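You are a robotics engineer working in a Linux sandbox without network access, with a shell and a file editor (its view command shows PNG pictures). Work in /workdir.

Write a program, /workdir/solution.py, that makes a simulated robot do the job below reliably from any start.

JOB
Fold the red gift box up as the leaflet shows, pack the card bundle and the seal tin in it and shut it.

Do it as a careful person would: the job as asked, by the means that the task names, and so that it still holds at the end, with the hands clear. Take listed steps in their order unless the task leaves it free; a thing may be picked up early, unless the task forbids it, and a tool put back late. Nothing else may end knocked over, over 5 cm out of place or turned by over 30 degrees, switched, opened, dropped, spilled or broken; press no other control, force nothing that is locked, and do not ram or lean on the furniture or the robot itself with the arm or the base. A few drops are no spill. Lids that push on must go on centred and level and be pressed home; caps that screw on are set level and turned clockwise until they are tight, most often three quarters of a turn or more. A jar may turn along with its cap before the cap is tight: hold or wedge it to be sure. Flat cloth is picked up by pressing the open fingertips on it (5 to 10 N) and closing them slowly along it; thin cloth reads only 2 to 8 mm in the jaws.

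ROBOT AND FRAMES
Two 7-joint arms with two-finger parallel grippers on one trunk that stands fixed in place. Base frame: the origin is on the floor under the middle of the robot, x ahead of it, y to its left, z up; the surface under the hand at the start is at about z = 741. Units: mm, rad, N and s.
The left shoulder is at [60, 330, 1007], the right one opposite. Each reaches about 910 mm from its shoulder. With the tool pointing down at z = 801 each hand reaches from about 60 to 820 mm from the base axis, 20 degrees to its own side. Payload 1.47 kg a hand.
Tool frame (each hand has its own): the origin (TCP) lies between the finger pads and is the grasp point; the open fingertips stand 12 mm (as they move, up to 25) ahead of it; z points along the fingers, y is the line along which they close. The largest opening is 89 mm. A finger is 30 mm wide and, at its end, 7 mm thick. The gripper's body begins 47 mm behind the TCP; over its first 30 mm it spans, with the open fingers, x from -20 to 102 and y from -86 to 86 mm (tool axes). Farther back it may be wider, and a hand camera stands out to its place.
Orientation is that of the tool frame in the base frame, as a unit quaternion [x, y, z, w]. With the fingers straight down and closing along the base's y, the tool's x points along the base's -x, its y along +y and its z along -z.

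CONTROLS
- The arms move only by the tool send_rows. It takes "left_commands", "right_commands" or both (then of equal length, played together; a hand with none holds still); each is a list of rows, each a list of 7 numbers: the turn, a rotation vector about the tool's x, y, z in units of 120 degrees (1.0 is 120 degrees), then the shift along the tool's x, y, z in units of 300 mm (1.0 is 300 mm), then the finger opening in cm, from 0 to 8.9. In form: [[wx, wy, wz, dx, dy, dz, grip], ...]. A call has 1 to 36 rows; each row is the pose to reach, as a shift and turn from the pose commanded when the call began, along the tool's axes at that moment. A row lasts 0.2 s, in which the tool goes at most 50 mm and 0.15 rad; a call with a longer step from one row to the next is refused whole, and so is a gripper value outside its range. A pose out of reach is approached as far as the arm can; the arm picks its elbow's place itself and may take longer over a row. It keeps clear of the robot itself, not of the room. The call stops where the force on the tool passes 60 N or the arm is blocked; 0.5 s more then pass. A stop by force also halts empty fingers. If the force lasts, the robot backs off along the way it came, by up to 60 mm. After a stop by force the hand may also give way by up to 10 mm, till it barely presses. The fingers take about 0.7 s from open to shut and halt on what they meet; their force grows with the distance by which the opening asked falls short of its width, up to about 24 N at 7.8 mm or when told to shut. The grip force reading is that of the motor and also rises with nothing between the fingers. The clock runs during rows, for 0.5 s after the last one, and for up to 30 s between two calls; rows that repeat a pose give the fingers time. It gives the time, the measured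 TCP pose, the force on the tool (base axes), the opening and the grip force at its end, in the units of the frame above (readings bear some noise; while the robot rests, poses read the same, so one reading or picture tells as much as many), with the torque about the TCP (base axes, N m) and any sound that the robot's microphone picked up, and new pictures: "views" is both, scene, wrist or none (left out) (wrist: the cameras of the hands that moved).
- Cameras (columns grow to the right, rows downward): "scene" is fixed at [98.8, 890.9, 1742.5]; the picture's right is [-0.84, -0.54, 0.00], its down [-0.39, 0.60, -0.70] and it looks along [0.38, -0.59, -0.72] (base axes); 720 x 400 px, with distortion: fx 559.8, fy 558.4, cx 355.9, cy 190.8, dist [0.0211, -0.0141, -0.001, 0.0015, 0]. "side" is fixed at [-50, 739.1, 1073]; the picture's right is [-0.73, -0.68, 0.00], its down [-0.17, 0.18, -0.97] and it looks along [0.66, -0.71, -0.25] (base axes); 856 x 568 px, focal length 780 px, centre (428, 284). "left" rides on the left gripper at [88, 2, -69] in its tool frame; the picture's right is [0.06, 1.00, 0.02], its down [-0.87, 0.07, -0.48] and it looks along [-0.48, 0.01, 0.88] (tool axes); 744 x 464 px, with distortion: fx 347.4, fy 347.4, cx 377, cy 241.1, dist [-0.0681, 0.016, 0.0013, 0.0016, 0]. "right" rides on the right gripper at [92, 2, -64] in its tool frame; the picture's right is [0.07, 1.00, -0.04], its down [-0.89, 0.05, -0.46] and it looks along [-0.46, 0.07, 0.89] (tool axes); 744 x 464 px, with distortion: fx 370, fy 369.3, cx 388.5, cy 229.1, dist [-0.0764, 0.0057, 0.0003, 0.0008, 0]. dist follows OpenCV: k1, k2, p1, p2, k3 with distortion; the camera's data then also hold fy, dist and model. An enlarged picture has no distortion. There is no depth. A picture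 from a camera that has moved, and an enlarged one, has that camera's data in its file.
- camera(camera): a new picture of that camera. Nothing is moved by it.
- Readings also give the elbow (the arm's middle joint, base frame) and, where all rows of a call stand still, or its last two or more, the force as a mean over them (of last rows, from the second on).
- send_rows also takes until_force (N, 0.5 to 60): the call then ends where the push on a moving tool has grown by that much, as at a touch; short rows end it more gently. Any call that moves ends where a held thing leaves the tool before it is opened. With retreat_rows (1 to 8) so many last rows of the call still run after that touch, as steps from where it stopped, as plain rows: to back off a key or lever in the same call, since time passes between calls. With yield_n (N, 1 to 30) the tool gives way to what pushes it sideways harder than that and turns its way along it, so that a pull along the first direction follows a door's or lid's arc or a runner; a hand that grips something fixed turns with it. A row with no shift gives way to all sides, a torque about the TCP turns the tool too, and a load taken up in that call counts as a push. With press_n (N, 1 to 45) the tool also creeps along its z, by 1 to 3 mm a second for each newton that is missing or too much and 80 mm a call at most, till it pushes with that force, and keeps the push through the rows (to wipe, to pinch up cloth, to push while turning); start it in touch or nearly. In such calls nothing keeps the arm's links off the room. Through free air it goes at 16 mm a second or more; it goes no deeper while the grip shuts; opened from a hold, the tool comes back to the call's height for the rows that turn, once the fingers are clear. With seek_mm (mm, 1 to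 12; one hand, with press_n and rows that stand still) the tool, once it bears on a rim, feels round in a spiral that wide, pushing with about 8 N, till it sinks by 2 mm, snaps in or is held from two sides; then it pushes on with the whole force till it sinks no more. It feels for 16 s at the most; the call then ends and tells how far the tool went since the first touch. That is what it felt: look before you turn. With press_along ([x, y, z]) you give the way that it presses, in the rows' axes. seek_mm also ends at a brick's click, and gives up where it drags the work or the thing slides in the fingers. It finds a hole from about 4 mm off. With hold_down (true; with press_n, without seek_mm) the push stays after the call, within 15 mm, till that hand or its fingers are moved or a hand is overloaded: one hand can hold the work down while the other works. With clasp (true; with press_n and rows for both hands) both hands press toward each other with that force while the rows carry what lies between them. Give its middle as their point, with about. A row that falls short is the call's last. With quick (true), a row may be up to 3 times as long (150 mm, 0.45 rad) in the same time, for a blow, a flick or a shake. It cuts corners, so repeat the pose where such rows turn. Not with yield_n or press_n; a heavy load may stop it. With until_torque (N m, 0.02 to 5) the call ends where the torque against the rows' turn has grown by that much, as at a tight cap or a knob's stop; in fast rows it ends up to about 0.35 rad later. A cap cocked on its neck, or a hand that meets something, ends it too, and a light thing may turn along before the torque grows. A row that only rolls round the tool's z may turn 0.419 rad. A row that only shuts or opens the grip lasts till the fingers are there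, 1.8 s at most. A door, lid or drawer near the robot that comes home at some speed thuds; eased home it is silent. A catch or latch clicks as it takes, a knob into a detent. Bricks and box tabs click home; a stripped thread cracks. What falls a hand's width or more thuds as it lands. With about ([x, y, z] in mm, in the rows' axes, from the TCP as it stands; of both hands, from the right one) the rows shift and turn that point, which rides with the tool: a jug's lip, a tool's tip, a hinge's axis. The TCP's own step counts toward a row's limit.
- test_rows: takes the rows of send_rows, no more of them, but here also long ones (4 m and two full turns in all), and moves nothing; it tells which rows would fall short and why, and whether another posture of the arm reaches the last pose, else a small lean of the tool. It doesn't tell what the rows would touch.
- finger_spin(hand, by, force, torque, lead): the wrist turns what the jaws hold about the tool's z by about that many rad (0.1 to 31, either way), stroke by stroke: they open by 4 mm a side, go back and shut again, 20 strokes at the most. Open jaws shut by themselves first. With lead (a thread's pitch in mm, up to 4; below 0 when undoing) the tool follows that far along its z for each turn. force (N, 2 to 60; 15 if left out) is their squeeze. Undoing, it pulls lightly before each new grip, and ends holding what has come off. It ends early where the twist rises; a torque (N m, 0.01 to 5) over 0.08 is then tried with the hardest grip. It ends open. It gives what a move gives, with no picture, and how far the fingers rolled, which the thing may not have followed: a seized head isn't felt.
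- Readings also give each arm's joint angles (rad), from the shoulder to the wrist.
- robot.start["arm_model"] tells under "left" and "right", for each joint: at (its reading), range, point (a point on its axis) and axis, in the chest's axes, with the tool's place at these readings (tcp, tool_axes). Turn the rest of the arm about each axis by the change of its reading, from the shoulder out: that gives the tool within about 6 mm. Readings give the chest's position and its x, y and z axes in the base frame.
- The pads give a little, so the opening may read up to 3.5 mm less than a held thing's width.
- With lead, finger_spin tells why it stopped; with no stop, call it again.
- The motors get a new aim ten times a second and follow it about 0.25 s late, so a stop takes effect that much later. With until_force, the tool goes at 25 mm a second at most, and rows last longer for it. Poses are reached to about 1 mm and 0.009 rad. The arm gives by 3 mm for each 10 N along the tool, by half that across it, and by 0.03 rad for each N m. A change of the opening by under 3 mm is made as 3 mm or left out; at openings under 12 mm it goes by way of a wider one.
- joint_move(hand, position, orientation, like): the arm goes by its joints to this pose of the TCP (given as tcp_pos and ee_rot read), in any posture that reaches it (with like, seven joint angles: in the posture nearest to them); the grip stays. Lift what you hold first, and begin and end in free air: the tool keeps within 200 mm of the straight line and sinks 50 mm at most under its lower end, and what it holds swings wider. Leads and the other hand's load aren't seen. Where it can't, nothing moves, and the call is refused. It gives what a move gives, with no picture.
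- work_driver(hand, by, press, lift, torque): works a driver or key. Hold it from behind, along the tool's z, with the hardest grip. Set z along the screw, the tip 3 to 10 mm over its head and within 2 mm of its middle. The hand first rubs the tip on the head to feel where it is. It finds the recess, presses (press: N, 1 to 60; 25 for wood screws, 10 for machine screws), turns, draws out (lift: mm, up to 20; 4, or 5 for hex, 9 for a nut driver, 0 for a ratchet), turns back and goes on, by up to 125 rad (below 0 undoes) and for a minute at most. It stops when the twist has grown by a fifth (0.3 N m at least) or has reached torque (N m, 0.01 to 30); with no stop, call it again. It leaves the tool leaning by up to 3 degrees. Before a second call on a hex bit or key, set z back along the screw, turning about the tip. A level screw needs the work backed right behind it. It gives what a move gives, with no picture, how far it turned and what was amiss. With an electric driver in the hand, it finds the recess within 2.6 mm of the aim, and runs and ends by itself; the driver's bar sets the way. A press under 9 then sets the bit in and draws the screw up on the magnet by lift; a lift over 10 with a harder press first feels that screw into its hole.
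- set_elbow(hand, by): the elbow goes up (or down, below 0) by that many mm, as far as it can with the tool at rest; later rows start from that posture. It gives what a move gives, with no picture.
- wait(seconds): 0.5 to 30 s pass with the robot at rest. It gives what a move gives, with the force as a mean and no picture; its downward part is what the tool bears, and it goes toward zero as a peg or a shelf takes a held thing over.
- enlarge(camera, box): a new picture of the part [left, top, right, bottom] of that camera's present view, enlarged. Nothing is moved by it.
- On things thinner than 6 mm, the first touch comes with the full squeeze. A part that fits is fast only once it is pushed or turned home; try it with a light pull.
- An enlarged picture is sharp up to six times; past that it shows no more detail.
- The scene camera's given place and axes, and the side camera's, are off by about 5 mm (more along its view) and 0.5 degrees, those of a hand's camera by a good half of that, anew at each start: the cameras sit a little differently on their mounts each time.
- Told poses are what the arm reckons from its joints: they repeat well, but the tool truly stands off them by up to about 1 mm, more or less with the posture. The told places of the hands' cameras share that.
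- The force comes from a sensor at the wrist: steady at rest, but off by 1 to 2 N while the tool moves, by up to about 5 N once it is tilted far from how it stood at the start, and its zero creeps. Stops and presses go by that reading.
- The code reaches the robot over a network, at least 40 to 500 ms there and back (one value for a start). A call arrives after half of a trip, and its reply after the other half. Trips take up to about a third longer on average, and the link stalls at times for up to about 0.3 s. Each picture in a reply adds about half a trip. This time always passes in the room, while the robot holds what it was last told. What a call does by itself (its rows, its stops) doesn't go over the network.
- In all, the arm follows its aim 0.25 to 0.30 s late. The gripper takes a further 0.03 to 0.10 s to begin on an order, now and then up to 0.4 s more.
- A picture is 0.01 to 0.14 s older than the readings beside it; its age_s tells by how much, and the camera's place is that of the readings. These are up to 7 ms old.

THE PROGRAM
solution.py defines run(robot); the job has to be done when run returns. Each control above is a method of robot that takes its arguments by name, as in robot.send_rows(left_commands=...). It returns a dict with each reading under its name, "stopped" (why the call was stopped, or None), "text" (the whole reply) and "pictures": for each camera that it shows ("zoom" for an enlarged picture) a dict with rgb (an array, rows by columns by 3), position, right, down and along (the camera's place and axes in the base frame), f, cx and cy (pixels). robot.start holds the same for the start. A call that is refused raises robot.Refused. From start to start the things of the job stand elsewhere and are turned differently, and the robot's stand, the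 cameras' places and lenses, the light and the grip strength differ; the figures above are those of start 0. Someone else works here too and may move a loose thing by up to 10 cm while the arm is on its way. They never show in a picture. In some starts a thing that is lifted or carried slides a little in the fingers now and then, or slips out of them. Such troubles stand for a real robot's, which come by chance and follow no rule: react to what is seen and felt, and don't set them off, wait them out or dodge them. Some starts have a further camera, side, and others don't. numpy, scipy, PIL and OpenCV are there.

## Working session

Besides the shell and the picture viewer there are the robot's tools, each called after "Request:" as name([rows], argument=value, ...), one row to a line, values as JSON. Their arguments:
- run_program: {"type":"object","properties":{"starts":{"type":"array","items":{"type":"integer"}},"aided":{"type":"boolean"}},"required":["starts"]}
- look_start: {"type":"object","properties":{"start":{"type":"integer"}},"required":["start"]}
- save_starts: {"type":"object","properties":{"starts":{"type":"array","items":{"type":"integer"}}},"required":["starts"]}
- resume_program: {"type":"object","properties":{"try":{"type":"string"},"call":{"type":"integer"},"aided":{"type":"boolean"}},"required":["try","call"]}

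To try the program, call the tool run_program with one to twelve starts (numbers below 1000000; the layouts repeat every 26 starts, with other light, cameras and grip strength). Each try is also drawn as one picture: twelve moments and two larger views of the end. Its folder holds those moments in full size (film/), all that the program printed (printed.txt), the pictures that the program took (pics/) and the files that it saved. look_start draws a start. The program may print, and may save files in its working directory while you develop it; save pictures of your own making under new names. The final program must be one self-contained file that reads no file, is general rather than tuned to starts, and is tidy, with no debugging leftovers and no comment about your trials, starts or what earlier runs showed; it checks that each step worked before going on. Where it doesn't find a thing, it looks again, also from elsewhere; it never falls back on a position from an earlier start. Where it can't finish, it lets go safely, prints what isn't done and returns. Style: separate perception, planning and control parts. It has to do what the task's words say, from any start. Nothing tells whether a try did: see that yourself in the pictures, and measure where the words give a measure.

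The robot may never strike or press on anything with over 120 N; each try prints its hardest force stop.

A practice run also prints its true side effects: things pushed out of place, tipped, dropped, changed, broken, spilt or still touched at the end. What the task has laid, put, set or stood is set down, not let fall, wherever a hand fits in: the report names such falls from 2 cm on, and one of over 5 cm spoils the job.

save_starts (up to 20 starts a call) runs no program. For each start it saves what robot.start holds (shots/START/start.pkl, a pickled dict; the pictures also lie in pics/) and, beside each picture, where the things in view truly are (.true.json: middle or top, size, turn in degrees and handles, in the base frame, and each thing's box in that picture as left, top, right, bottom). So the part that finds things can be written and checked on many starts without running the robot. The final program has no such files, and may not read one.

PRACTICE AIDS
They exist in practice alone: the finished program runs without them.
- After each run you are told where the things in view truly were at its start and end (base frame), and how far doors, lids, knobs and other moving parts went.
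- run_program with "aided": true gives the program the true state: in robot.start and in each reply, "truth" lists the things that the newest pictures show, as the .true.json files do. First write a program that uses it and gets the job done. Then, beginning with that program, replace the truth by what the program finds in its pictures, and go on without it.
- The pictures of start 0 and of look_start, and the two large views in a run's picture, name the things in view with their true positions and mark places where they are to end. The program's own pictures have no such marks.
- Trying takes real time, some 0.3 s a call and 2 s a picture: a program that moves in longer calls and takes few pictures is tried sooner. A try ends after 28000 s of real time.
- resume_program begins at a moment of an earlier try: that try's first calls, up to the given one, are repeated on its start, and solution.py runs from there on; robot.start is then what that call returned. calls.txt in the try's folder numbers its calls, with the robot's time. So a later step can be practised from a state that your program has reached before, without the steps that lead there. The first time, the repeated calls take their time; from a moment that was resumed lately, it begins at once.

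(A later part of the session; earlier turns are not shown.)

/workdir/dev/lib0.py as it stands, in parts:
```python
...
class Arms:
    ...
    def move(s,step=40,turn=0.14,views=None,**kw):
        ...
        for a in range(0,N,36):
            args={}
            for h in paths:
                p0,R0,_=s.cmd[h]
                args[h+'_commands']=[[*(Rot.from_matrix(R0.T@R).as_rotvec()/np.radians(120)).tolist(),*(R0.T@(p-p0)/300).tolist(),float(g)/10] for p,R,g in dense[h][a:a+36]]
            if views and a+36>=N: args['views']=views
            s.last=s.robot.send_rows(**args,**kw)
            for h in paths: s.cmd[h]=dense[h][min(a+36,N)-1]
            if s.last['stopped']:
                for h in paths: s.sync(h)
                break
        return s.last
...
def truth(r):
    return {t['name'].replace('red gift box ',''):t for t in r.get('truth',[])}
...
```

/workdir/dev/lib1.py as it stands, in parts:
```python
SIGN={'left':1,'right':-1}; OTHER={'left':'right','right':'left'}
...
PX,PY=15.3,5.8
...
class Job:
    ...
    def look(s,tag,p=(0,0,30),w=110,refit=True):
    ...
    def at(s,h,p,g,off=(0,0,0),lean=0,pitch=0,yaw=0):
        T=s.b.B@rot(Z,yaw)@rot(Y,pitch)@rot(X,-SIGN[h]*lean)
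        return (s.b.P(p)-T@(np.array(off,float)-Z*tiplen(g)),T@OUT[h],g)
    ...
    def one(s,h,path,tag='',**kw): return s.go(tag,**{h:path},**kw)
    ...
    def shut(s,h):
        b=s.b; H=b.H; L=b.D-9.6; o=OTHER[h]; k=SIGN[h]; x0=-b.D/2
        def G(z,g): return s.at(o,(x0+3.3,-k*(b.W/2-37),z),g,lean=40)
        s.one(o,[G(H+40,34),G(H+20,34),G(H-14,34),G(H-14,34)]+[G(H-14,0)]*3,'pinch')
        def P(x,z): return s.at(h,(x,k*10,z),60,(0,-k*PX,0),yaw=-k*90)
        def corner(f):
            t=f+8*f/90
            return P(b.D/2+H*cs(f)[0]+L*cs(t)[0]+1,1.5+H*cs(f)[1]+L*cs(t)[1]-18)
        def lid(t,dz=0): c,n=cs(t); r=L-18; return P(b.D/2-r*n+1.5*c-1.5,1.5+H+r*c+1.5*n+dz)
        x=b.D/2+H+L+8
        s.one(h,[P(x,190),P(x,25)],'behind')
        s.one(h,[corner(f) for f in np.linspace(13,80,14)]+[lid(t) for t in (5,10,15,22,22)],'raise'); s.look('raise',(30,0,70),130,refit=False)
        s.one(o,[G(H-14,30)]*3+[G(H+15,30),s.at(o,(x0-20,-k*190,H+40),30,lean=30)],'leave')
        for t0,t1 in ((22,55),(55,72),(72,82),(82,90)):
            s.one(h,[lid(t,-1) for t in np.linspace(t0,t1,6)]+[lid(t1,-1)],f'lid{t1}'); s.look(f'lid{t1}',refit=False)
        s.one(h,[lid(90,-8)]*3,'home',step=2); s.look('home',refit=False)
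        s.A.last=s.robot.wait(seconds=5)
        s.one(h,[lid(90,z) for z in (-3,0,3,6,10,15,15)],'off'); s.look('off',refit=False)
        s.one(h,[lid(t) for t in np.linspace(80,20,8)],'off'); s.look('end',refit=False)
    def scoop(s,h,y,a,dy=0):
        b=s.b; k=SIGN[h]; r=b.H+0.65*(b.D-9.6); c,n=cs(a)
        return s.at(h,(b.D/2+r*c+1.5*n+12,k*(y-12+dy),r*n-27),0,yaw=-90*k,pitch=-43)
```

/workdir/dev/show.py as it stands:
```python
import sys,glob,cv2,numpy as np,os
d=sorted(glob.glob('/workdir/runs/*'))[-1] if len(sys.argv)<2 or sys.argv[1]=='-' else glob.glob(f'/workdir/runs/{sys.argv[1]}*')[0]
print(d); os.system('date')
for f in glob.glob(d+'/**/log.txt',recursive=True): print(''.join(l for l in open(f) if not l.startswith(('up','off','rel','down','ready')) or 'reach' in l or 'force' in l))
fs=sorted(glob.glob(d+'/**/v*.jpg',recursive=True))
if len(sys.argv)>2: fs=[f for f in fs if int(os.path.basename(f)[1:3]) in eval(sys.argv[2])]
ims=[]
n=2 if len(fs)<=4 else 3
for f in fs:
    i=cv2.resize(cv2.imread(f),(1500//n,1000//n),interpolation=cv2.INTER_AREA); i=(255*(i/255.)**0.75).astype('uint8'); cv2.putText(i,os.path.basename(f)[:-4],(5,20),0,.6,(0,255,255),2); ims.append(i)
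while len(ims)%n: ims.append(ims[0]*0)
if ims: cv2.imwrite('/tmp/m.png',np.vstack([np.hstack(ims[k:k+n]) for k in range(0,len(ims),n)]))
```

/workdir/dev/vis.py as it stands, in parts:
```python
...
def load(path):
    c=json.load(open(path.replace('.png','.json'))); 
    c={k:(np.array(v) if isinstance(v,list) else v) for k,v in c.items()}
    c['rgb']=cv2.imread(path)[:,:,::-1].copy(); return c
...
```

View /tmp/m.png

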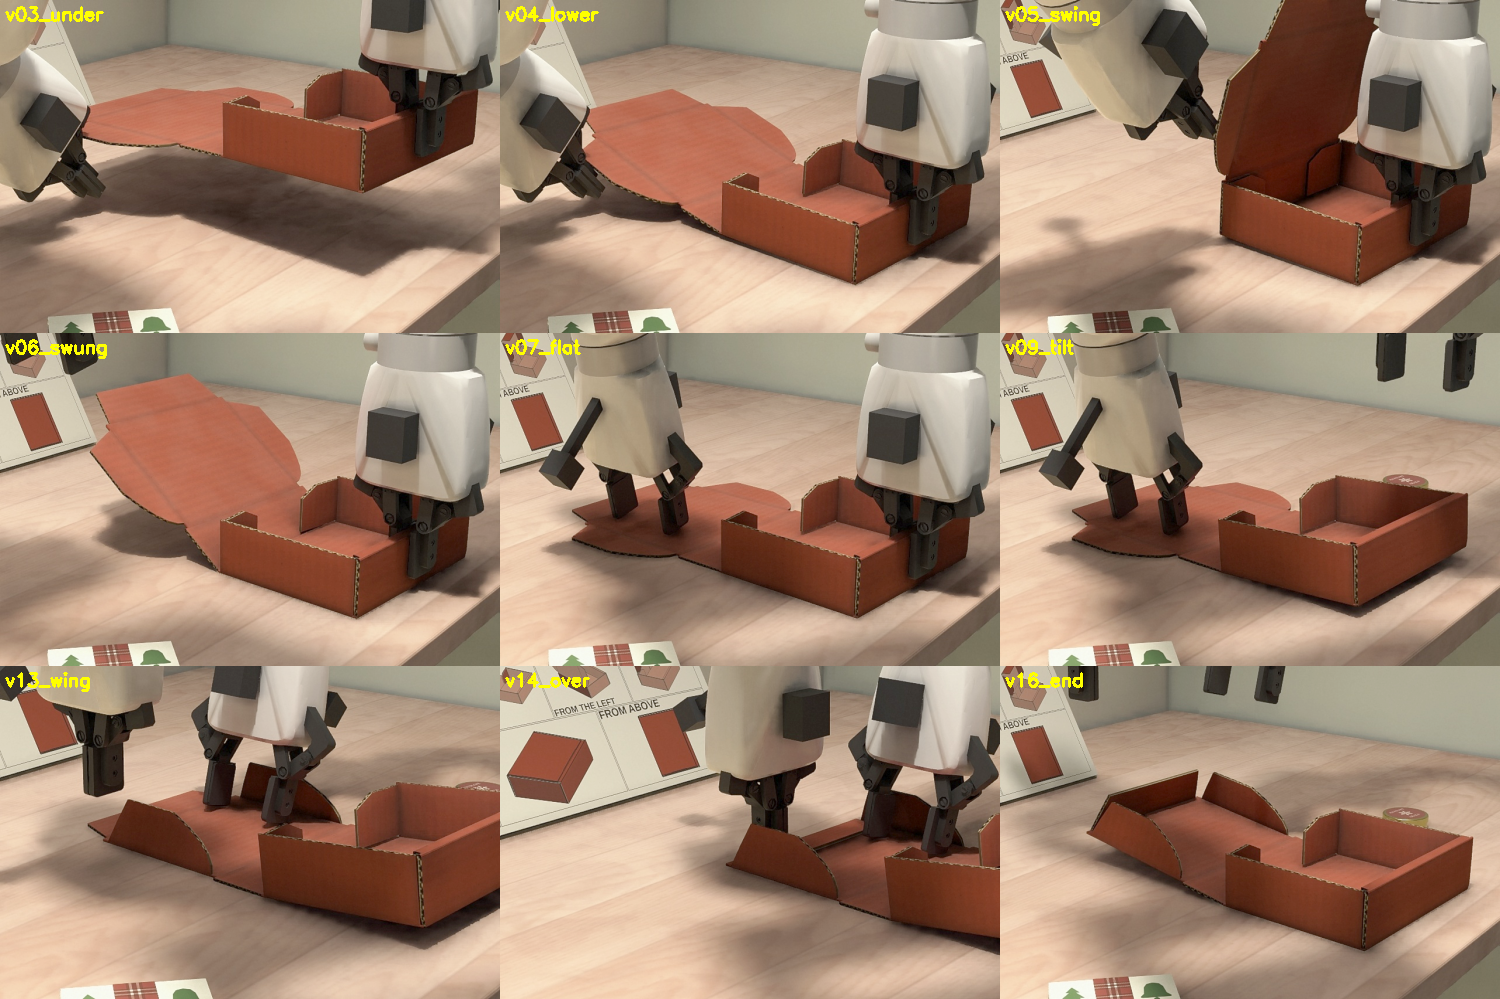

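```bash
cd /workdir/dev; tail -1 ../runs/023_start0/calls.txt; cat > e7.py <<'E'
def run(robot):
    J=Job(robot,(48,741)); b=J.b; A=J.A; H=b.H; x0=-b.D/2
    J.look('start')
    def G(z,g): return J.at('right',(x0+3.3,0,z),g)
    h='right'
    J.one(h,[G(150,30),G(H+12,30),G(H+12,30),G(14,30)]+[G(14,0)]*3,'pinch')
    J.one(h,[G(14.5,0),G(70,0)],'drag',step=15)
    y=b.W/2-3
    h='left'
    J.one(h,[J.scoop(h,y,45,90),J.scoop(h,y,21,40),J.scoop(h,y,21)],'under')
    J.one('right',[G(20,0),G(14,0),G(10,0),G(10,0)],'lower',step=12)
    J.one(h,[J.scoop(h,y,a) for a in np.linspace(21,100,14)]+[J.scoop(h,y,100)]*8,'swing'); J.look('swing',(100,0,50),130,refit=False)
    J.one(h,[J.scoop(h,y,a) for a in np.linspace(98,30,8)]+[J.scoop(h,y,30,40),J.at(h,(250,170,120),60,yaw=-90)],'rel')
    J.one('right',[G(14,0),G(14,34),G(14,34),G(14,34),G(100,34)],'open'); T=J.look('swung',(100,0,50),130)
    J.shut('left')
E
sed -i 's/\[P(x,190),P(x,25)\]/[P(x,120),P(x,50)]/; s/np.linspace(13,80,14)/np.linspace(25,80,12)/' lib1.py
cat lib0.py lib1.py e7.py > ../solution.py
```

```text
164 358.9 s enlarge
```

Request:
resume_program(try="023_start0", call=164, aided=true)

```text
start 0: the program crashed; ended at 359 s after 0 calls; force stops 0; side effects: none; picture: runs/024_start0/film.png
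truly, at the start (base frame, mm): red gift box middle [456.0, 4.0, 743.0], turned -108.0 degrees; card bundle middle [396.0, 317.0, 749.0], turned -128.0 degrees; red gift box inside top [458.0, 4.0, 744.0], turned -108.0 degrees; seal tin middle [467.0, -189.0, 749.0], turned -96.0 degrees; red gift box right side middle [422.0, -102.0, 743.0], turned to 0.0 degrees (shut 90.0, open 0.0); red gift box right back ear middle [511.0, -131.0, 743.0], turned to 0.0 degrees (shut 90.0, open 0.0); red gift box right front ear middle [329.0, -72.0, 743.0], turned to -0.0 degrees (shut 90.0, open 0.0); red gift box right lid wing middle [602.0, -149.0, 743.0], turned to 0.0 degrees (shut 90.0, open 0.0); red gift box left front ear middle [397.0, 141.0, 743.0], turned to -0.0 degrees (shut 90.0, open 0.0); red gift box back wall middle [546.0, -25.0, 743.0], turned to -0.0 degrees (shut 90.0, open 0.0); red gift box left side middle [491.0, 111.0, 743.0], turned to 0.0 degrees (shut 90.0, open 0.0); red gift box front wall middle [367.0, 33.0, 743.0], turned to -0.0 degrees (shut 90.0, open 0.0); red gift box wall top middle [341.0, 42.0, 743.0], turned to -0.0 degrees (shut 90.0, open 0.0); red gift box lid middle [630.0, -52.0, 743.0], turned to 0.0 degrees (shut 90.0, open 0.0); red gift box left back ear middle [580.0, 82.0, 743.0], turned to 0.0 degrees (shut 90.0, open 0.0); red gift box inner wall middle [315.0, 50.0, 743.0], turned to 0.0 degrees (shut 90.0, open 0.0)
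truly, at the end (base frame, mm): red gift box middle [399.0, 27.0, 743.0], turned -89.0 degrees; card bundle middle [396.0, 317.0, 749.0], turned -128.0 degrees; red gift box inside top [401.0, 27.0, 744.0], turned -89.0 degrees; seal tin middle [467.0, -189.0, 749.0], turned -96.0 degrees; red gift box lid flap middle [637.0, 32.0, 788.0], turned to 103.1 degrees (shut 90.0, open 0.0); red gift box right lid wing middle [582.0, -50.0, 777.0], turned to 100.8 degrees (shut 90.0, open 0.0); red gift box lid middle [580.0, 31.0, 760.0], turned to -0.1 degrees (shut 90.0, open 0.0); red gift box right back ear middle [469.0, -33.0, 767.0], turned to 86.0 degrees (shut 90.0, open 0.0); red gift box left lid wing middle [579.0, 111.0, 777.0], turned to 100.7 degrees (shut 90.0, open 0.0); red gift box back wall middle [493.0, 29.0, 746.0], turned to 8.8 degrees (shut 90.0, open 0.0); red gift box left back ear middle [468.0, 90.0, 767.0], turned to 83.2 degrees (shut 90.0, open 0.0); red gift box right side middle [401.0, -61.0, 767.0], turned to 89.0 degrees (shut 90.0, open 0.0); red gift box left side middle [397.0, 115.0, 767.0], turned to 89.0 degrees (shut 90.0, open 0.0); red gift box wall top middle [332.0, 26.0, 791.0], turned to 85.3 degrees (shut 90.0, open 0.0); leaflet middle [947.0, 109.0, 874.0], turned -86.0 degrees; red gift box right front ear middle [333.0, -31.0, 767.0], turned to 89.6 degrees (shut 90.0, open 0.0)
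truly, parts that move: red gift box right side turns from 90 (shut) to 0 (open) degrees: 0 at the start, 0 to 89.1 on the way, 89 at the end; red gift box right back ear turns from 90 (shut) to 0 (open) degrees: 0 at the start, 0 to 90.1 on the way, 86 at the end; red gift box right front ear turns from 90 (shut) to 0 (open) degrees: -0 at the start, -0 to 90 on the way, 89.6 at the end; red gift box right lid wing turns from 90 (shut) to 0 (open) degrees: 0 at the start, 0 to 172 on the way, 100.8 at the end; red gift box left front ear turns from 90 (shut) to 0 (open) degrees: -0 at the start, -0 to 90 on the way, 89.6 at the end; red gift box back wall turns from 90 (shut) to 0 (open) degrees: -0 at the start, -0.8 to 90.6 on the way, 8.8 at the end; red gift box left side turns from 90 (shut) to 0 (open) degrees: 0 at the start, 0 to 89.1 on the way, 89 at the end; red gift box front wall turns from 90 (shut) to 0 (open) degrees: -0 at the start, -0 to 90.5 on the way, 89.4 at the end
Traceback (most recent call last):
  File "solution.py", line 271, in run
    J=Job(robot,(48,741)); b=J.b; A=J.A; H=b.H; x0=-b.D/2
  File "solution.py", line 91, in __init__
    s.b=Box(r)
        ~~~^^^
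  File "solution.py", line 71, in __init__
    if 'wall top' in T: s.H=np.linalg.norm(np.array(T['wall top']['pivot'])-T['front wall']['pivot'])
                                                                            ~^^^^^^^^^^^^^^
KeyError: 'front wall'
```

```bash
cd /workdir; python dev/show.py - "range(3,12)" | tail -n +7
```

```text
(no output)
```

View /tmp/m.png

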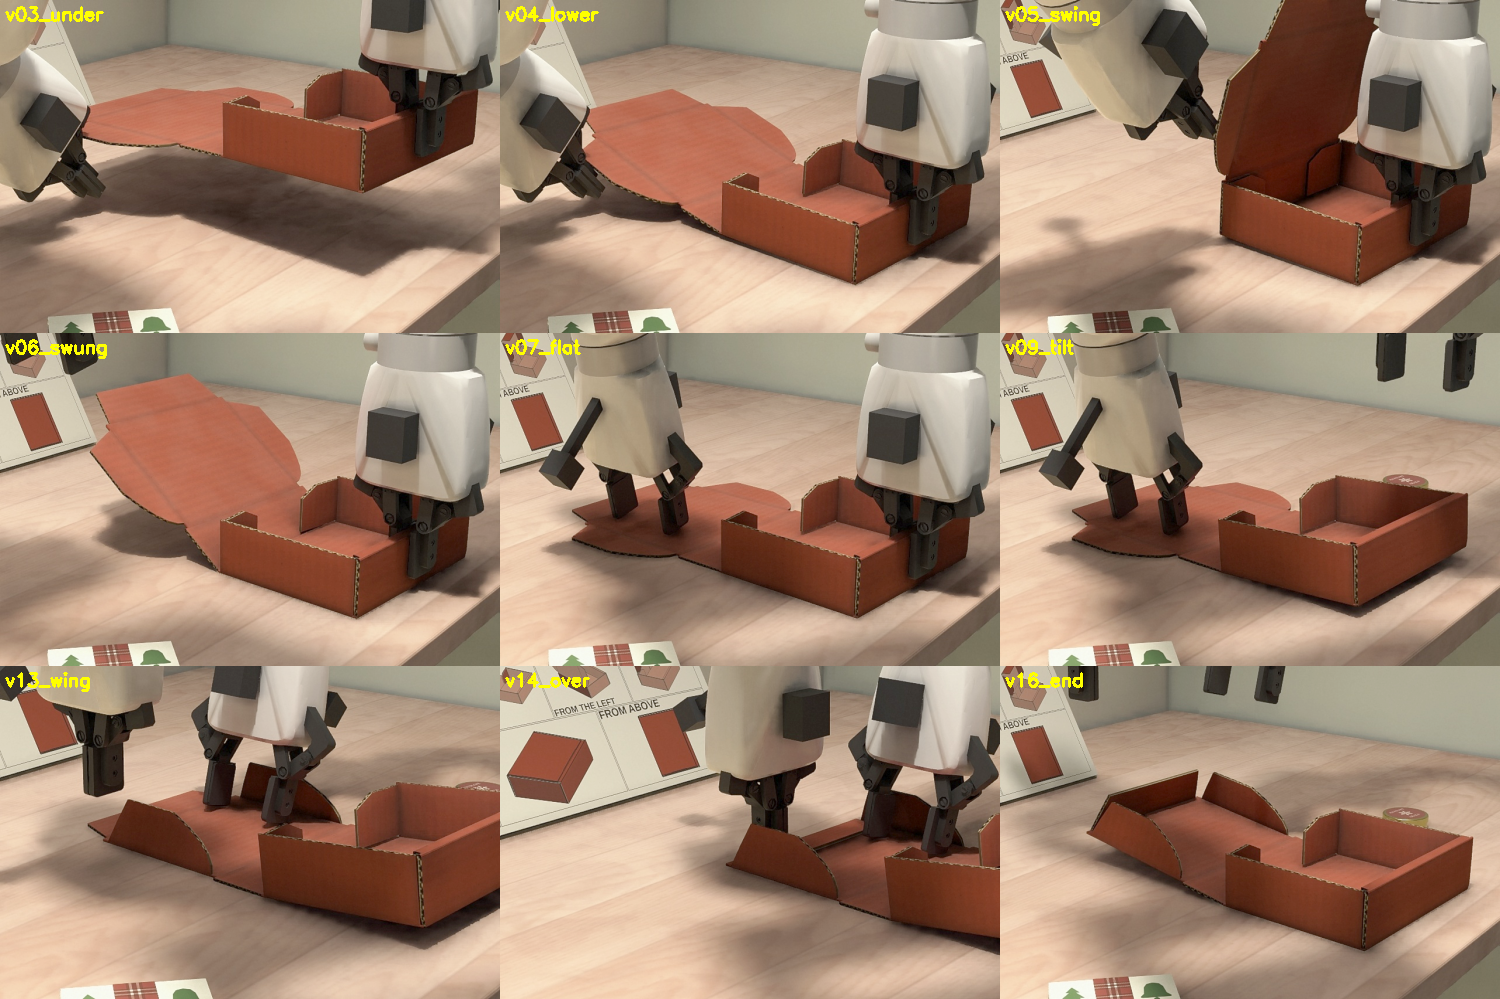

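```bash
cd /workdir/dev; sed -i "s/if 'wall top' in T: s.H/if 'wall top' in T and 'front wall' in T: s.H/" lib0.py; sed -i "s#^if ims: cv2#cv2.imwrite('/tmp/m.png',np.zeros((8,8,3),'uint8'))\nif ims: cv2#; s/1500\/\/n,1000\/\/n/1260\/\/n,840\/\/n/" show.py; cat lib0.py lib1.py e7.py > ../solution.py
```

```text
(no output)
```

Request:
resume_program(try="023_start0", call=164, aided=true)

```text
start 0: the program ran to its end; ended at 419 s after 31 calls; force stops 0; side effects: gift box is still touched; picture: runs/025_start0/film.png
truly, at the start (base frame, mm): red gift box middle [456.0, 4.0, 743.0], turned -108.0 degrees; card bundle middle [396.0, 317.0, 749.0], turned -128.0 degrees; red gift box inside top [458.0, 4.0, 744.0], turned -108.0 degrees; seal tin middle [467.0, -189.0, 749.0], turned -96.0 degrees; red gift box right side middle [422.0, -102.0, 743.0], turned to 0.0 degrees (shut 90.0, open 0.0); red gift box right back ear middle [511.0, -131.0, 743.0], turned to 0.0 degrees (shut 90.0, open 0.0); red gift box right front ear middle [329.0, -72.0, 743.0], turned to -0.0 degrees (shut 90.0, open 0.0); red gift box right lid wing middle [602.0, -149.0, 743.0], turned to 0.0 degrees (shut 90.0, open 0.0); red gift box left front ear middle [397.0, 141.0, 743.0], turned to -0.0 degrees (shut 90.0, open 0.0); red gift box back wall middle [546.0, -25.0, 743.0], turned to -0.0 degrees (shut 90.0, open 0.0); red gift box left side middle [491.0, 111.0, 743.0], turned to 0.0 degrees (shut 90.0, open 0.0); red gift box front wall middle [367.0, 33.0, 743.0], turned to -0.0 degrees (shut 90.0, open 0.0); red gift box wall top middle [341.0, 42.0, 743.0], turned to -0.0 degrees (shut 90.0, open 0.0); red gift box lid middle [630.0,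 -52.0, 743.0], turned to 0.0 degrees (shut 90.0, open 0.0); red gift box left back ear middle [580.0, 82.0, 743.0], turned to 0.0 degrees (shut 90.0, open 0.0); red gift box inner wall middle [315.0, 50.0, 743.0], turned to 0.0 degrees (shut 90.0, open 0.0)
truly, at the end (base frame, mm): red gift box middle [133.0, 24.0, 758.0], turned -89.0 degrees; card bundle middle [396.0, 317.0, 749.0], turned -128.0 degrees; red gift box inside top [136.0, 24.0, 758.0], turned -89.0 degrees; seal tin middle [467.0, -189.0, 749.0], turned -96.0 degrees; red gift box right lid wing middle [301.0, -52.0, 767.0], turned to 100.6 degrees (shut 90.0, open 0.0); red gift box lid flap middle [353.0, 29.0, 788.0], turned to 103.3 degrees (shut 90.0, open 0.0); red gift box right back ear middle [206.0, -35.0, 742.0], turned to 85.5 degrees (shut 90.0, open 0.0); red gift box right side middle [148.0, -64.0, 777.0], turned to 89.1 degrees (shut 90.0, open 0.0); red gift box left lid wing middle [297.0, 108.0, 769.0], turned to 100.6 degrees (shut 90.0, open 0.0); red gift box lid middle [301.0, 28.0, 751.0], turned to 6.7 degrees (shut 90.0, open 0.0); red gift box back wall middle [216.0, 27.0, 726.0], turned to 43.1 degrees (shut 90.0, open 0.0); red gift box right front ear middle [91.0, -34.0, 813.0], turned to 89.6 degrees (shut 90.0, open 0.0); red gift box wall top middle [102.0, 23.0, 834.0], turned to 85.5 degrees (shut 90.0, open 0.0); red gift box inner wall middle [93.0, 23.0, 812.0], turned to 93.7 degrees (shut 90.0, open 0.0); red gift box left back ear middle [203.0, 88.0, 743.0], turned to 85.4 degrees (shut 90.0, open 0.0); red gift box front wall middle [86.0, 23.0, 816.0], turned to 89.4 degrees (shut 90.0, open 0.0)
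truly, parts that move: red gift box right side turns from 90 (shut) to 0 (open) degrees: 0 at the start, 0 to 89.1 on the way, 89.1 at the end; red gift box right back ear turns from 90 (shut) to 0 (open) degrees: 0 at the start, 0 to 90 on the way, 85.5 at the end; red gift box right front ear turns from 90 (shut) to 0 (open) degrees: -0 at the start, -0 to 89.8 on the way, 89.6 at the end; red gift box right lid wing turns from 90 (shut) to 0 (open) degrees: 0 at the start, 0 to 100.8 on the way, 100.6 at the end; red gift box left front ear turns from 90 (shut) to 0 (open) degrees: -0 at the start, -0 to 89.8 on the way, 89.6 at the end; red gift box back wall turns from 90 (shut) to 0 (open) degrees: -0 at the start, -0 to 90.5 on the way, 43.1 at the end; red gift box left side turns from 90 (shut) to 0 (open) degrees: 0 at the start, 0 to 89.1 on the way, 89 at the end; red gift box front wall turns from 90 (shut) to 0 (open) degrees: -0 at the start, -0 to 90.4 on the way, 89.4 at the end
```

```bash
cd /workdir; python dev/show.py - "range(3,12)" | tail -n +7
```

```text
lower | l [205.8  73.9  20.9] F[ 0.1 -0.7  0.5] w0.0 | r [-66.3   0.9  13. ] F[-2.  -1.9 10.4] w9.5
swing | l [ 60.5  74.2 104.8] F[ 2.6 -0.8  1. ] w0.0 | r [-66.9   2.3  12.6] F[-2.4 -3.6  9. ] w9.5
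## 2 swing t 376.9 [399, 29, 744] -89 1 bw=90 fw=90 iw=95 lbe=90 lfe=90 l=24 wt=86
open | l [249.3 171.  120.4] F[-0.1  0.3 -0.4] w60.0 | r [-66.8  -0.3  99.3] F[0.7 0.4 0.1] w33.5
## 3 swung t 383.1 [399, 28] -89 0 bw=41 fw=89 iw=94 lbe=85 rbe=86
pinch | l [249.4 170.3 120.3] F[ 0.1  0.5 -0.3] w60.0 | r [-67.  -50.9  32.2] F[ 0.3  0.4 -0.3] w9.5
behind | l [270.8  10.3  50.6] F[ 0.   0.5 -0.3] w60.0 | r [-67.1 -50.7  32.2] F[ 0.   0.5 -0.1] w9.5
raise | l [ 42.8  10.3 154.9] F[0.9 0.4 0. ] w60.0 | r [-67.5 -51.   32. ] F[-0.6  0.  -0.3] w9.5
## 4 raise t 393.8 [398, 28] -89 0 bw=90 fw=90 iw=95 l=22 rbe=90 rlw=101
leave | l [ 42.9  10.4 154.8] F[ 0.   0.4 -0.2] w60.0 | r [ -89.3 -189.5   87.4] F[ 0.1  0.1 -0.1] w29.5
lid55 | l [ -7.9  10.7 114.8] F[0.  0.4 0.1] w60.0 | r [ -89.3 -189.6   87.4] F[-0.1  0.2  0. ] w29.5
## 5 lid55 t 399.3 [185, 23, 738] -87 7 bw=38 fw=89 iw=94 lbe=85 ls=89 l=8 lf=104 rbe=86
lid72 | l [-23.1  10.7  85.5] F[0.6 0.4 0.4] w60.0 | r [ -89.3 -189.6   87.4] F[-0.2  0.1  0. ] w29.5
## 6 lid72 t 401.5 [158, 23, 742] -88 19 bw=42
lid82 | l [-27.8  10.8  66.3] F[0.4 0.6 0.3] w60.0 | r [ -89.3 -189.6   87.4] F[0.  0.3 0.3] w29.5
## 7 lid82 t 403.9 [145, 24, 749] -88 26 bw=43 l=7 lf=105
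lid90 | l [-28.7  10.5  51.4] F[ 0.5 -0.  -0.2] w60.0 | r [ -89.3 -189.6   87.4] F[-0.  -0.2 -0.1] w29.5
## 8 lid90 t 406.1 [136, 24, 756] -89 30
home | l [-29.2  11.1  43.9] F[-0.1  0.2  0.1] w60.0 | r [ -89.3 -189.6   87.4] F[-0.3  0.2  0.1] w29.5
## 9 home t 408.2 [132, 24, 760] -89 32
## 10 off t 416.1 [133, 24, 759] -89 lf=103
## 11 end t 418.6 [133, 24, 758] -89
```

View /tmp/m.png

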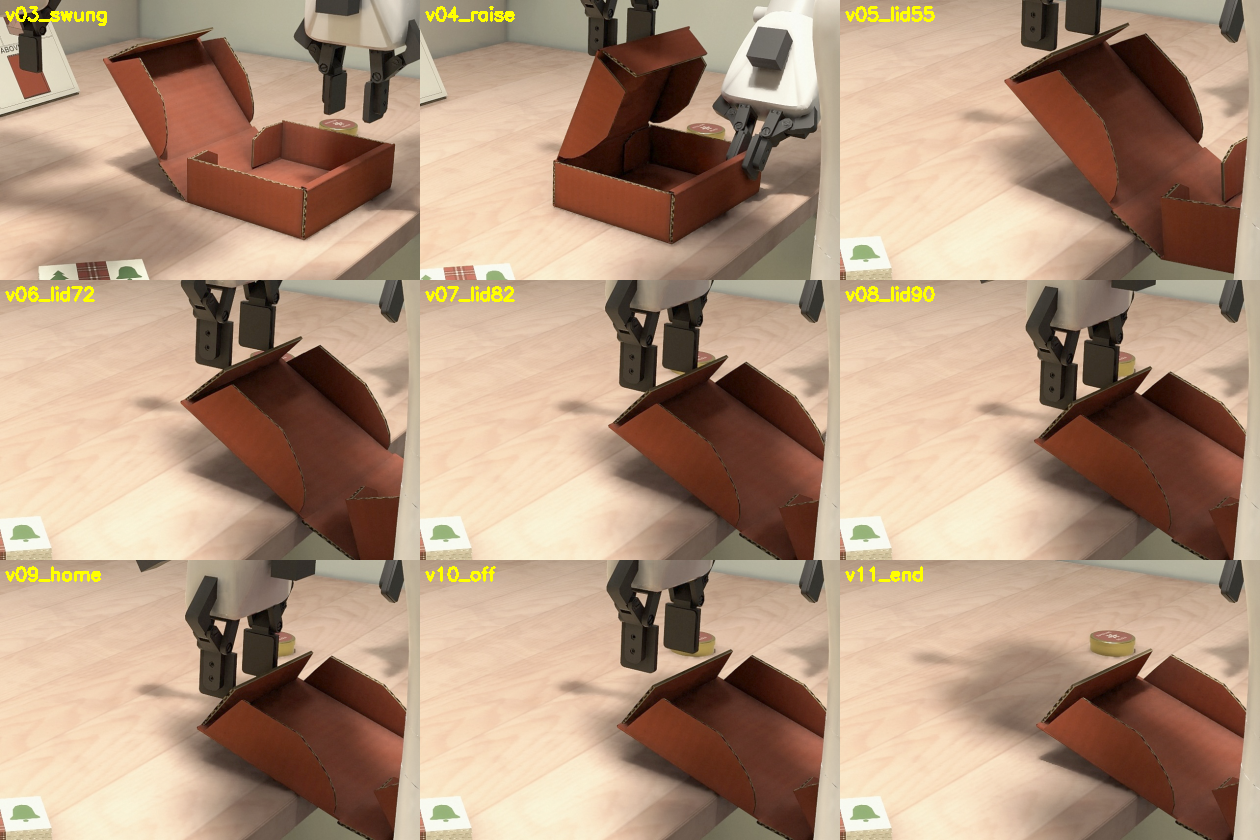

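```bash
cd /workdir/dev; python - <<'E'
import json,glob
for n in range(13):
    T={}
    for f in glob.glob(f'../shots/{n}/pics/*.true.json'):
        j=json.load(open(f))
        for t in (j if isinstance(j,list) else j.get('things',j)): T[t['name']]=t
    print(n,*[(T[k]['size'],T[k]['centre'][:2],T[k]['yaw']) for k in ('red gift box','card bundle','seal tin') if k in T])
s=open('lib1.py').read()
a=s.index("        def G(z,g): return s.at(o,"); b=s.index("        def corner(f)")
s=s[:a]+'''        def G(x,z,yaw=k*90,pitch=-35): return s.at(o,(x0+x,0,z),80,(0,k*PX,0),yaw=-yaw,pitch=pitch)
        s.one(o,[s.at(o,(-80,-k*170,150),80,yaw=k*a) for a in (0,90,180,270)]+[G(-40,120),G(-25,H-10),G(-2,H-10)],'stop')
        def P(x,z,pitch=0): return s.at(h,(x,0,z),60,(0,-k*PX,0),yaw=-k*90,lean=pitch)
'''+s[b:]
s=s.replace("yaw=-yaw,pitch=pitch)","yaw=-yaw,lean=-pitch)")
a=s.index("        s.one(o,[G(H-14,30)]*3"); b=s.index("        for t0,t1 in")
s=s[:a]+s[b:]
open('lib1.py','w').write(s)
s=open('e7.py').read()
s=s.replace("    J.one(h,[G(14.5,0),G(70,0)],'drag',step=15)","    J.one(h,[G(14.5,0),G(70,0)],'lift',step=15); b.o[:2]=480,10; b.B=np.eye(3); J.one(h,[G(70,0)]*2,'carry',step=15)")
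s=s.replace("    J.shut('left')","""    T=truth(robot.camera(camera='scene'))
    for h,name,dest,yaw in (('left','card bundle',(8,36),-90),('right','seal tin',(8,-34),0)):
        t=T[name]; c=b.B.T@(np.array(t['centre'])-b.o); w=min(t['size'][:2]); k=SIGN[h]
        a=(t['yaw']-90+180)%180-180 if h=='left' else 0
        J.one(OTHER[h],J.at(OTHER[h],(0,-k*220,150),80),'up')
        J.one(h,[J.at(h,(c[0],c[1],z),w+26,yaw=a) for z in (160,40,4,4)]+[J.at(h,(c[0],c[1],4),w-5,yaw=a)]*3,'grip')
        J.one(h,[J.at(h,(c[0],c[1],100),w-5,yaw=a)]+[J.at(h,(*dest,z),w-5,yaw=yaw) for z in (100,100,20,10,6.5,6.5)],'put',step=30)
        J.one(h,[J.at(h,(*dest,7),w+7,yaw=yaw)]*3+[J.at(h,(*dest,120),w+7,yaw=yaw)],'let'); J.look('packed',(30,0,30))
    J.one('left',J.at('left',(250,200,150),60,yaw=-90),'up')
    J.shut('left')""")
open('e7.py','w').write(s)
E
cat lib0.py lib1.py e7.py > ../solution.py
```

```text
0 ([176.0, 140.0, 3.0], [456.0, 4.0], -108.0) ([87.0, 48.0, 17.0], [396.0, 317.0], -128.0) ([48.0, 48.0, 16.0], [467.0, -189.0], -96.0)
1 ([177.0, 117.0, 3.0], [486.0, -21.0], -74.0) ([86.0, 48.0, 16.0], [534.0, 280.0], 27.0) ([46.0, 46.0, 17.0], [488.0, -236.0], -62.0)
2 ([163.0, 126.0, 3.0], [489.0, -80.0], -44.0) ([90.0, 50.0, 17.0], [466.0, 249.0], -122.0) ([48.0, 48.0, 18.0], [559.0, -235.0], -93.0)
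3 ([157.0, 130.0, 3.0], [579.0, 41.0], -118.0) ([93.0, 51.0, 17.0], [646.0, 281.0], 129.0) ([53.0, 53.0, 17.0], [594.0, -235.0], -80.0)
4 ([176.0, 133.0, 3.0], [460.0, -79.0], -94.0) ([95.0, 53.0, 16.0], [427.0, 248.0], -49.0) ([51.0, 51.0, 17.0], [384.0, -285.0], -55.0)
5 ([177.0, 128.0, 3.0], [469.0, -49.0], -85.0) ([87.0, 48.0, 16.0], [485.0, 241.0], 91.0) ([49.0, 49.0, 16.0], [458.0, -237.0], -139.0)
6 ([170.0, 132.0, 3.0], [453.0, 1.0], -100.0) ([90.0, 50.0, 18.0], [483.0, 199.0], -112.0) ([53.0, 53.0, 16.0], [469.0, -218.0], -97.0)
7 ([167.0, 130.0, 3.0], [516.0, -67.0], -110.0) ([93.0, 52.0, 17.0], [530.0, 267.0], -38.0) ([49.0, 49.0, 18.0], [475.0, -246.0], -116.0)
8 ([158.0, 124.0, 3.0], [483.0, 6.0], -88.0) ([90.0, 50.0, 18.0], [513.0, 234.0], -112.0) ([50.0, 50.0, 17.0], [455.0, -260.0], -99.0)
9 ([173.0, 125.0, 3.0], [446.0, 96.0], -92.0) ([83.0, 46.0, 16.0], [398.0, 282.0], -15.0) ([48.0, 48.0, 18.0], [447.0, -181.0], -108.0)
10 ([151.0, 130.0, 3.0], [508.0, -7.0], -108.0) ([95.0, 53.0, 18.0], [453.0, 230.0], 31.0) ([50.0, 50.0, 18.0], [542.0, -244.0], -104.0)
11 ([162.0, 132.0, 3.0], [431.0, -42.0], -79.0) ([89.0, 50.0, 16.0], [421.0, 241.0], -126.0) ([52.0, 52.0, 16.0], [400.0, -225.0], -58.0)
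12 ([149.0, 124.0, 3.0], [495.0, -60.0], -73.0) ([93.0, 52.0, 16.0], [505.0, 219.0], 116.0) ([49.0, 49.0, 18.0], [523.0, -220.0], -116.0)
```

Request:
resume_program(try="023_start0", call=164, aided=true)

```text
start 0: the program ran to its end; ended at 454 s after 44 calls; force stops 0; side effects: none; picture: runs/026_start0/film.png
truly, at the start (base frame, mm): red gift box middle [456.0, 4.0, 743.0], turned -108.0 degrees; card bundle middle [396.0, 317.0, 749.0], turned -128.0 degrees; red gift box inside top [458.0, 4.0, 744.0], turned -108.0 degrees; seal tin middle [467.0, -189.0, 749.0], turned -96.0 degrees; red gift box right side middle [422.0, -102.0, 743.0], turned to 0.0 degrees (shut 90.0, open 0.0); red gift box right back ear middle [511.0, -131.0, 743.0], turned to 0.0 degrees (shut 90.0, open 0.0); red gift box right front ear middle [329.0, -72.0, 743.0], turned to -0.0 degrees (shut 90.0, open 0.0); red gift box right lid wing middle [602.0, -149.0, 743.0], turned to 0.0 degrees (shut 90.0, open 0.0); red gift box left front ear middle [397.0, 141.0, 743.0], turned to -0.0 degrees (shut 90.0, open 0.0); red gift box back wall middle [546.0, -25.0, 743.0], turned to -0.0 degrees (shut 90.0, open 0.0); red gift box left side middle [491.0, 111.0, 743.0], turned to 0.0 degrees (shut 90.0, open 0.0); red gift box front wall middle [367.0, 33.0, 743.0], turned to -0.0 degrees (shut 90.0, open 0.0); red gift box wall top middle [341.0, 42.0, 743.0], turned to -0.0 degrees (shut 90.0, open 0.0); red gift box lid middle [630.0, -52.0, 743.0], turned to 0.0 degrees (shut 90.0, open 0.0); red gift box left back ear middle [580.0, 82.0, 743.0], turned to 0.0 degrees (shut 90.0, open 0.0); red gift box inner wall middle [315.0, 50.0, 743.0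], turned to 0.0 degrees (shut 90.0, open 0.0)
truly, at the end (base frame, mm): red gift box middle [480.0, 11.0, 743.0], turned -89.0 degrees; card bundle middle [487.0, 49.0, 752.0], turned -179.0 degrees; red gift box inside top [482.0, 11.0, 744.0], turned -89.0 degrees; seal tin middle [488.0, -23.0, 752.0], turned -97.0 degrees; red gift box wall top middle [413.0, 10.0, 791.0], turned to 85.5 degrees (shut 90.0, open 0.0); red gift box front wall middle [409.0, 10.0, 767.0], turned to 89.4 degrees (shut 90.0, open 0.0); red gift box inner wall middle [417.0, 10.0, 767.0], turned to 93.6 degrees (shut 90.0, open 0.0); red gift box right front ear middle [414.0, -47.0, 767.0], turned to 89.6 degrees (shut 90.0, open 0.0); red gift box left front ear middle [412.0, 68.0, 767.0], turned to 89.6 degrees (shut 90.0, open 0.0); red gift box right side middle [481.0, -77.0, 767.0], turned to 89.1 degrees (shut 90.0, open 0.0); red gift box left side middle [479.0, 99.0, 767.0], turned to 89.0 degrees (shut 90.0, open 0.0); red gift box right back ear middle [549.0, -50.0, 767.0], turned to 86.1 degrees (shut 90.0, open 0.0); red gift box left back ear middle [548.0, 73.0, 767.0], turned to 85.1 degrees (shut 90.0, open 0.0); red gift box back wall middle [568.0, 12.0, 759.0], turned to 41.4 degrees (shut 90.0, open 0.0); red gift box left lid wing middle [615.0, 93.0, 838.0], turned to 100.6 degrees (shut 90.0, open 0.0); red gift box lid flap middle [651.0, 13.0, 883.0], turned to 103.3 degrees (shut 90.0, open 0.0)
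truly, parts that move: red gift box right side turns from 90 (shut) to 0 (open) degrees: 0 at the start, 0 to 89.1 on the way, 89.1 at the end; red gift box right back ear turns from 90 (shut) to 0 (open) degrees: 0 at the start, 0 to 86.1 on the way, 86.1 at the end; red gift box right front ear turns from 90 (shut) to 0 (open) degrees: -0 at the start, -0 to 90 on the way, 89.6 at the end; red gift box right lid wing turns from 90 (shut) to 0 (open) degrees: 0 at the start, 0 to 100.8 on the way, 100.7 at the end; red gift box left front ear turns from 90 (shut) to 0 (open) degrees: -0 at the start, -0 to 90 on the way, 89.6 at the end; red gift box back wall turns from 90 (shut) to 0 (open) degrees: -0 at the start, -0 to 90.5 on the way, 41.4 at the end; red gift box left side turns from 90 (shut) to 0 (open) degrees: 0 at the start, 0 to 89 on the way, 89 at the end; red gift box front wall turns from 90 (shut) to 0 (open) degrees: -0 at the start, -0 to 90.5 on the way, 89.4 at the end
```

```bash
cd /workdir; python dev/show.py - "range(5,14)" | tail -n +12
```

```text
## 3 swung t 386.7 [480, 11] -89 0 bw=42 fw=89 iw=94 lbe=85 rbe=86
grip | l [-79.4 308.2   5.3] F[-0.1  0.3 -0.2] w48.5 | r [  -0.6 -219.6  150.1] F[-0.1  0.3  0.2] w80.0
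put | l [ 7.7 36.8  8.1] F[ 0.3 -0.  -1. ] w48.5 | r [  -0.6 -219.7  150.1] F[ 0.2 -0.   0.2] w80.0
let | l [  7.6  37.4 120.9] F[ 0.2  0.5 -0.2] w54.8 | r [  -0.6 -219.6  150.1] F[0.1 0.1 0.3] w80.0
## 4 packed t 400.2 [480, 11] -89 0 l=9
grip | l [ -0.7 221.3 150.7] F[ 0.   0.2 -0.2] w79.5 | r [ -16.9 -199.2    4.1] F[0.  0.1 0. ] w47.2
put | l [ -0.6 221.1 150.8] F[-0.1  0.6  0. ] w79.5 | r [  7.3 -33.9   6.4] F[-0.2  0.2  0. ] w47.2
let | l [ -0.6 221.  150.8] F[ 0.1  0.2 -0.1] w79.5 | r [  7.5 -34.3 120.4] F[0.3 0.7 0.6] w55.2
## 5 packed t 412.0 [480, 11] -89 0 rlw=101 rs=89
stop | l [249.6 200.9 150.6] F[-0.1  0.4 -0.5] w59.5 | r [-84.3   0.7  29. ] F[-0.3 -0.1  0.2] w80.5
behind | l [258.8 100.7 134.9] F[-0.4  0.4  0. ] w59.5 | r [-84.8  -0.1  29.3] F[-0.3 -0.1  0.2] w80.5 left hand out of reach, approached as far as the arm can: row 4 (row 4: the arm is stretched; short by 34.0 mm and 0.0 rad)
raise | l [ 30.5 101.3 239.9] F[0.1 0.1 0.1] w59.5 | r [-84.8   0.1  29.2] F[-0.4 -0.2  0.1] w80.5
## 6 raise t 432.3 [480, 11] -89 0 bw=41 llw=101 ls=89
lid55 | l [-20.5 101.1 199. ] F[ 0.   0.2 -0.1] w59.5 | r [-84.8   0.2  29.2] F[-0.4 -0.2  0.3] w80.5
## 7 lid55 t 434.5 [480, 11] -89 0
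lid72 | l [-35.2 101.2 169.6] F[-0.1  0.2  0.1] w59.5 | r [-84.9   0.1  29.2] F[-0.3 -0.4  0.2] w80.5
## 8 lid72 t 436.8 [480, 11] -89 0 l=9
lid82 | l [-39.6 101.7 151. ] F[ 0.1  0.2 -0.1] w59.5 | r [-84.8   0.1  29.2] F[-0.4  0.   0.3] w80.5
## 9 lid82 t 439.0 [480, 11] -89 0
lid90 | l [-40.6 101.4 135.2] F[ 0.   0.2 -0.1] w59.5 | r [-84.8   0.1  29.2] F[-0.4 -0.1  0.2] w80.5
## 10 lid90 t 441.3 [480, 11] -89 0
home | l [-41.7 100.9 128.5] F[0.4 0.3 0. ] w59.5 | r [-84.8   0.1  29.2] F[-0.2 -0.2  0. ] w80.5
## 11 home t 443.3 [480, 11] -89 0
## 12 off t 451.2 [480, 11] -89 0
## 13 end t 453.6 [480, 11] -89 0 lf=103
```

View /tmp/m.png

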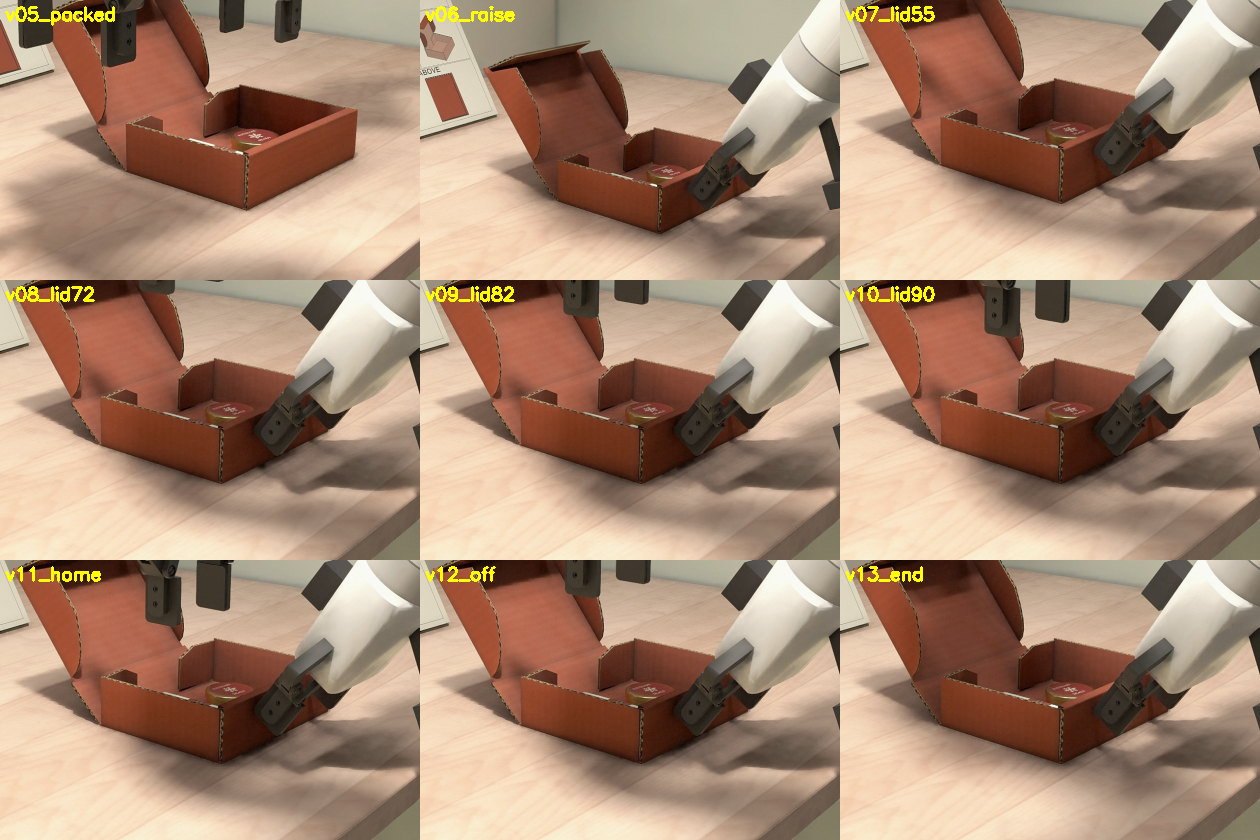

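```bash
cd /workdir/dev; sed -i 's/x=b.D\/2+H+L+8$/x=b.D\/2+(H+L)*.82/; s/\[P(x,120),P(x,50)\]/[P(x,150),P(x,90)]/; s/np.linspace(25,80,12)/np.linspace(33,80,12)/' lib1.py; sed -i "s/if s.last\['stopped'\]:/if s.last['stopped'] or 'out of reach' in s.last['text']:/" lib0.py; sed -i 's/(250,200,150)/(215,200,150)/' e7.py; cat lib0.py lib1.py e7.py > ../solution.py
```

```text
(no output)
```

Request:
resume_program(try="023_start0", call=164, aided=true)

```text
start 0: the program ran to its end; ended at 453 s after 44 calls; force stops 0; side effects: gift box lid is still touched; picture: runs/027_start0/film.png
truly, at the start (base frame, mm): red gift box middle [456.0, 4.0, 743.0], turned -108.0 degrees; card bundle middle [396.0, 317.0, 749.0], turned -128.0 degrees; red gift box inside top [458.0, 4.0, 744.0], turned -108.0 degrees; seal tin middle [467.0, -189.0, 749.0], turned -96.0 degrees; red gift box right side middle [422.0, -102.0, 743.0], turned to 0.0 degrees (shut 90.0, open 0.0); red gift box right back ear middle [511.0, -131.0, 743.0], turned to 0.0 degrees (shut 90.0, open 0.0); red gift box right front ear middle [329.0, -72.0, 743.0], turned to -0.0 degrees (shut 90.0, open 0.0); red gift box right lid wing middle [602.0, -149.0, 743.0], turned to 0.0 degrees (shut 90.0, open 0.0); red gift box left front ear middle [397.0, 141.0, 743.0], turned to -0.0 degrees (shut 90.0, open 0.0); red gift box back wall middle [546.0, -25.0, 743.0], turned to -0.0 degrees (shut 90.0, open 0.0); red gift box left side middle [491.0, 111.0, 743.0], turned to 0.0 degrees (shut 90.0, open 0.0); red gift box front wall middle [367.0, 33.0, 743.0], turned to -0.0 degrees (shut 90.0, open 0.0); red gift box wall top middle [341.0, 42.0, 743.0], turned to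 -0.0 degrees (shut 90.0, open 0.0); red gift box lid middle [630.0, -52.0, 743.0], turned to 0.0 degrees (shut 90.0, open 0.0); red gift box left back ear middle [580.0, 82.0, 743.0], turned to 0.0 degrees (shut 90.0, open 0.0); red gift box inner wall middle [315.0, 50.0, 743.0], turned to 0.0 degrees (shut 90.0, open 0.0)
truly, at the end (base frame, mm): red gift box middle [479.0, 11.0, 743.0], turned -90.0 degrees; card bundle middle [486.0, 49.0, 752.0], turned 180.0 degrees; red gift box inside top [481.0, 11.0, 744.0], turned -90.0 degrees; seal tin middle [487.0, -23.0, 752.0], turned -97.0 degrees; red gift box wall top middle [412.0, 11.0, 791.0], turned to 85.6 degrees (shut 90.0, open 0.0); red gift box front wall middle [409.0, 11.0, 767.0], turned to 89.4 degrees (shut 90.0, open 0.0); red gift box inner wall middle [416.0, 11.0, 767.0], turned to 93.5 degrees (shut 90.0, open 0.0); red gift box lid flap middle [495.0, 11.0, 885.0], turned to 102.7 degrees (shut 90.0, open 0.0); red gift box left front ear middle [413.0, 68.0, 767.0], turned to 89.6 degrees (shut 90.0, open 0.0); red gift box right front ear middle [412.0, -46.0, 767.0], turned to 89.6 degrees (shut 90.0, open 0.0); red gift box lid middle [541.0, 11.0, 841.0], turned to 58.5 degrees (shut 90.0, open 0.0); red gift box left lid wing middle [525.0, 91.0, 835.0], turned to 100.6 degrees (shut 90.0, open 0.0); red gift box right lid wing middle [524.0, -69.0, 835.0], turned to 100.6 degrees (shut 90.0, open 0.0); red gift box left side middle [480.0, 99.0, 767.0], turned to 89.6 degrees (shut 90.0, open 0.0); red gift box right side middle [479.0, -77.0, 767.0], turned to 89.6 degrees (shut 90.0, open 0.0); red gift box back wall middle [561.0, 11.0, 764.0], turned to 60.7 degrees (shut 90.0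, open 0.0)
truly, parts that move: red gift box right side turns from 90 (shut) to 0 (open) degrees: 0 at the start, 0 to 89.6 on the way, 89.6 at the end; red gift box right back ear turns from 90 (shut) to 0 (open) degrees: 0 at the start, 0 to 86.1 on the way, 86.1 at the end; red gift box right front ear turns from 90 (shut) to 0 (open) degrees: -0 at the start, -0 to 90 on the way, 89.6 at the end; red gift box right lid wing turns from 90 (shut) to 0 (open) degrees: 0 at the start, 0 to 100.8 on the way, 100.6 at the end; red gift box left front ear turns from 90 (shut) to 0 (open) degrees: -0 at the start, -0 to 90 on the way, 89.6 at the end; red gift box back wall turns from 90 (shut) to 0 (open) degrees: -0 at the start, -0 to 90.6 on the way, 60.7 at the end; red gift box left side turns from 90 (shut) to 0 (open) degrees: 0 at the start, 0 to 89.6 on the way, 89.6 at the end; red gift box front wall turns from 90 (shut) to 0 (open) degrees: -0 at the start, -0 to 90.5 on the way, 89.4 at the end
```

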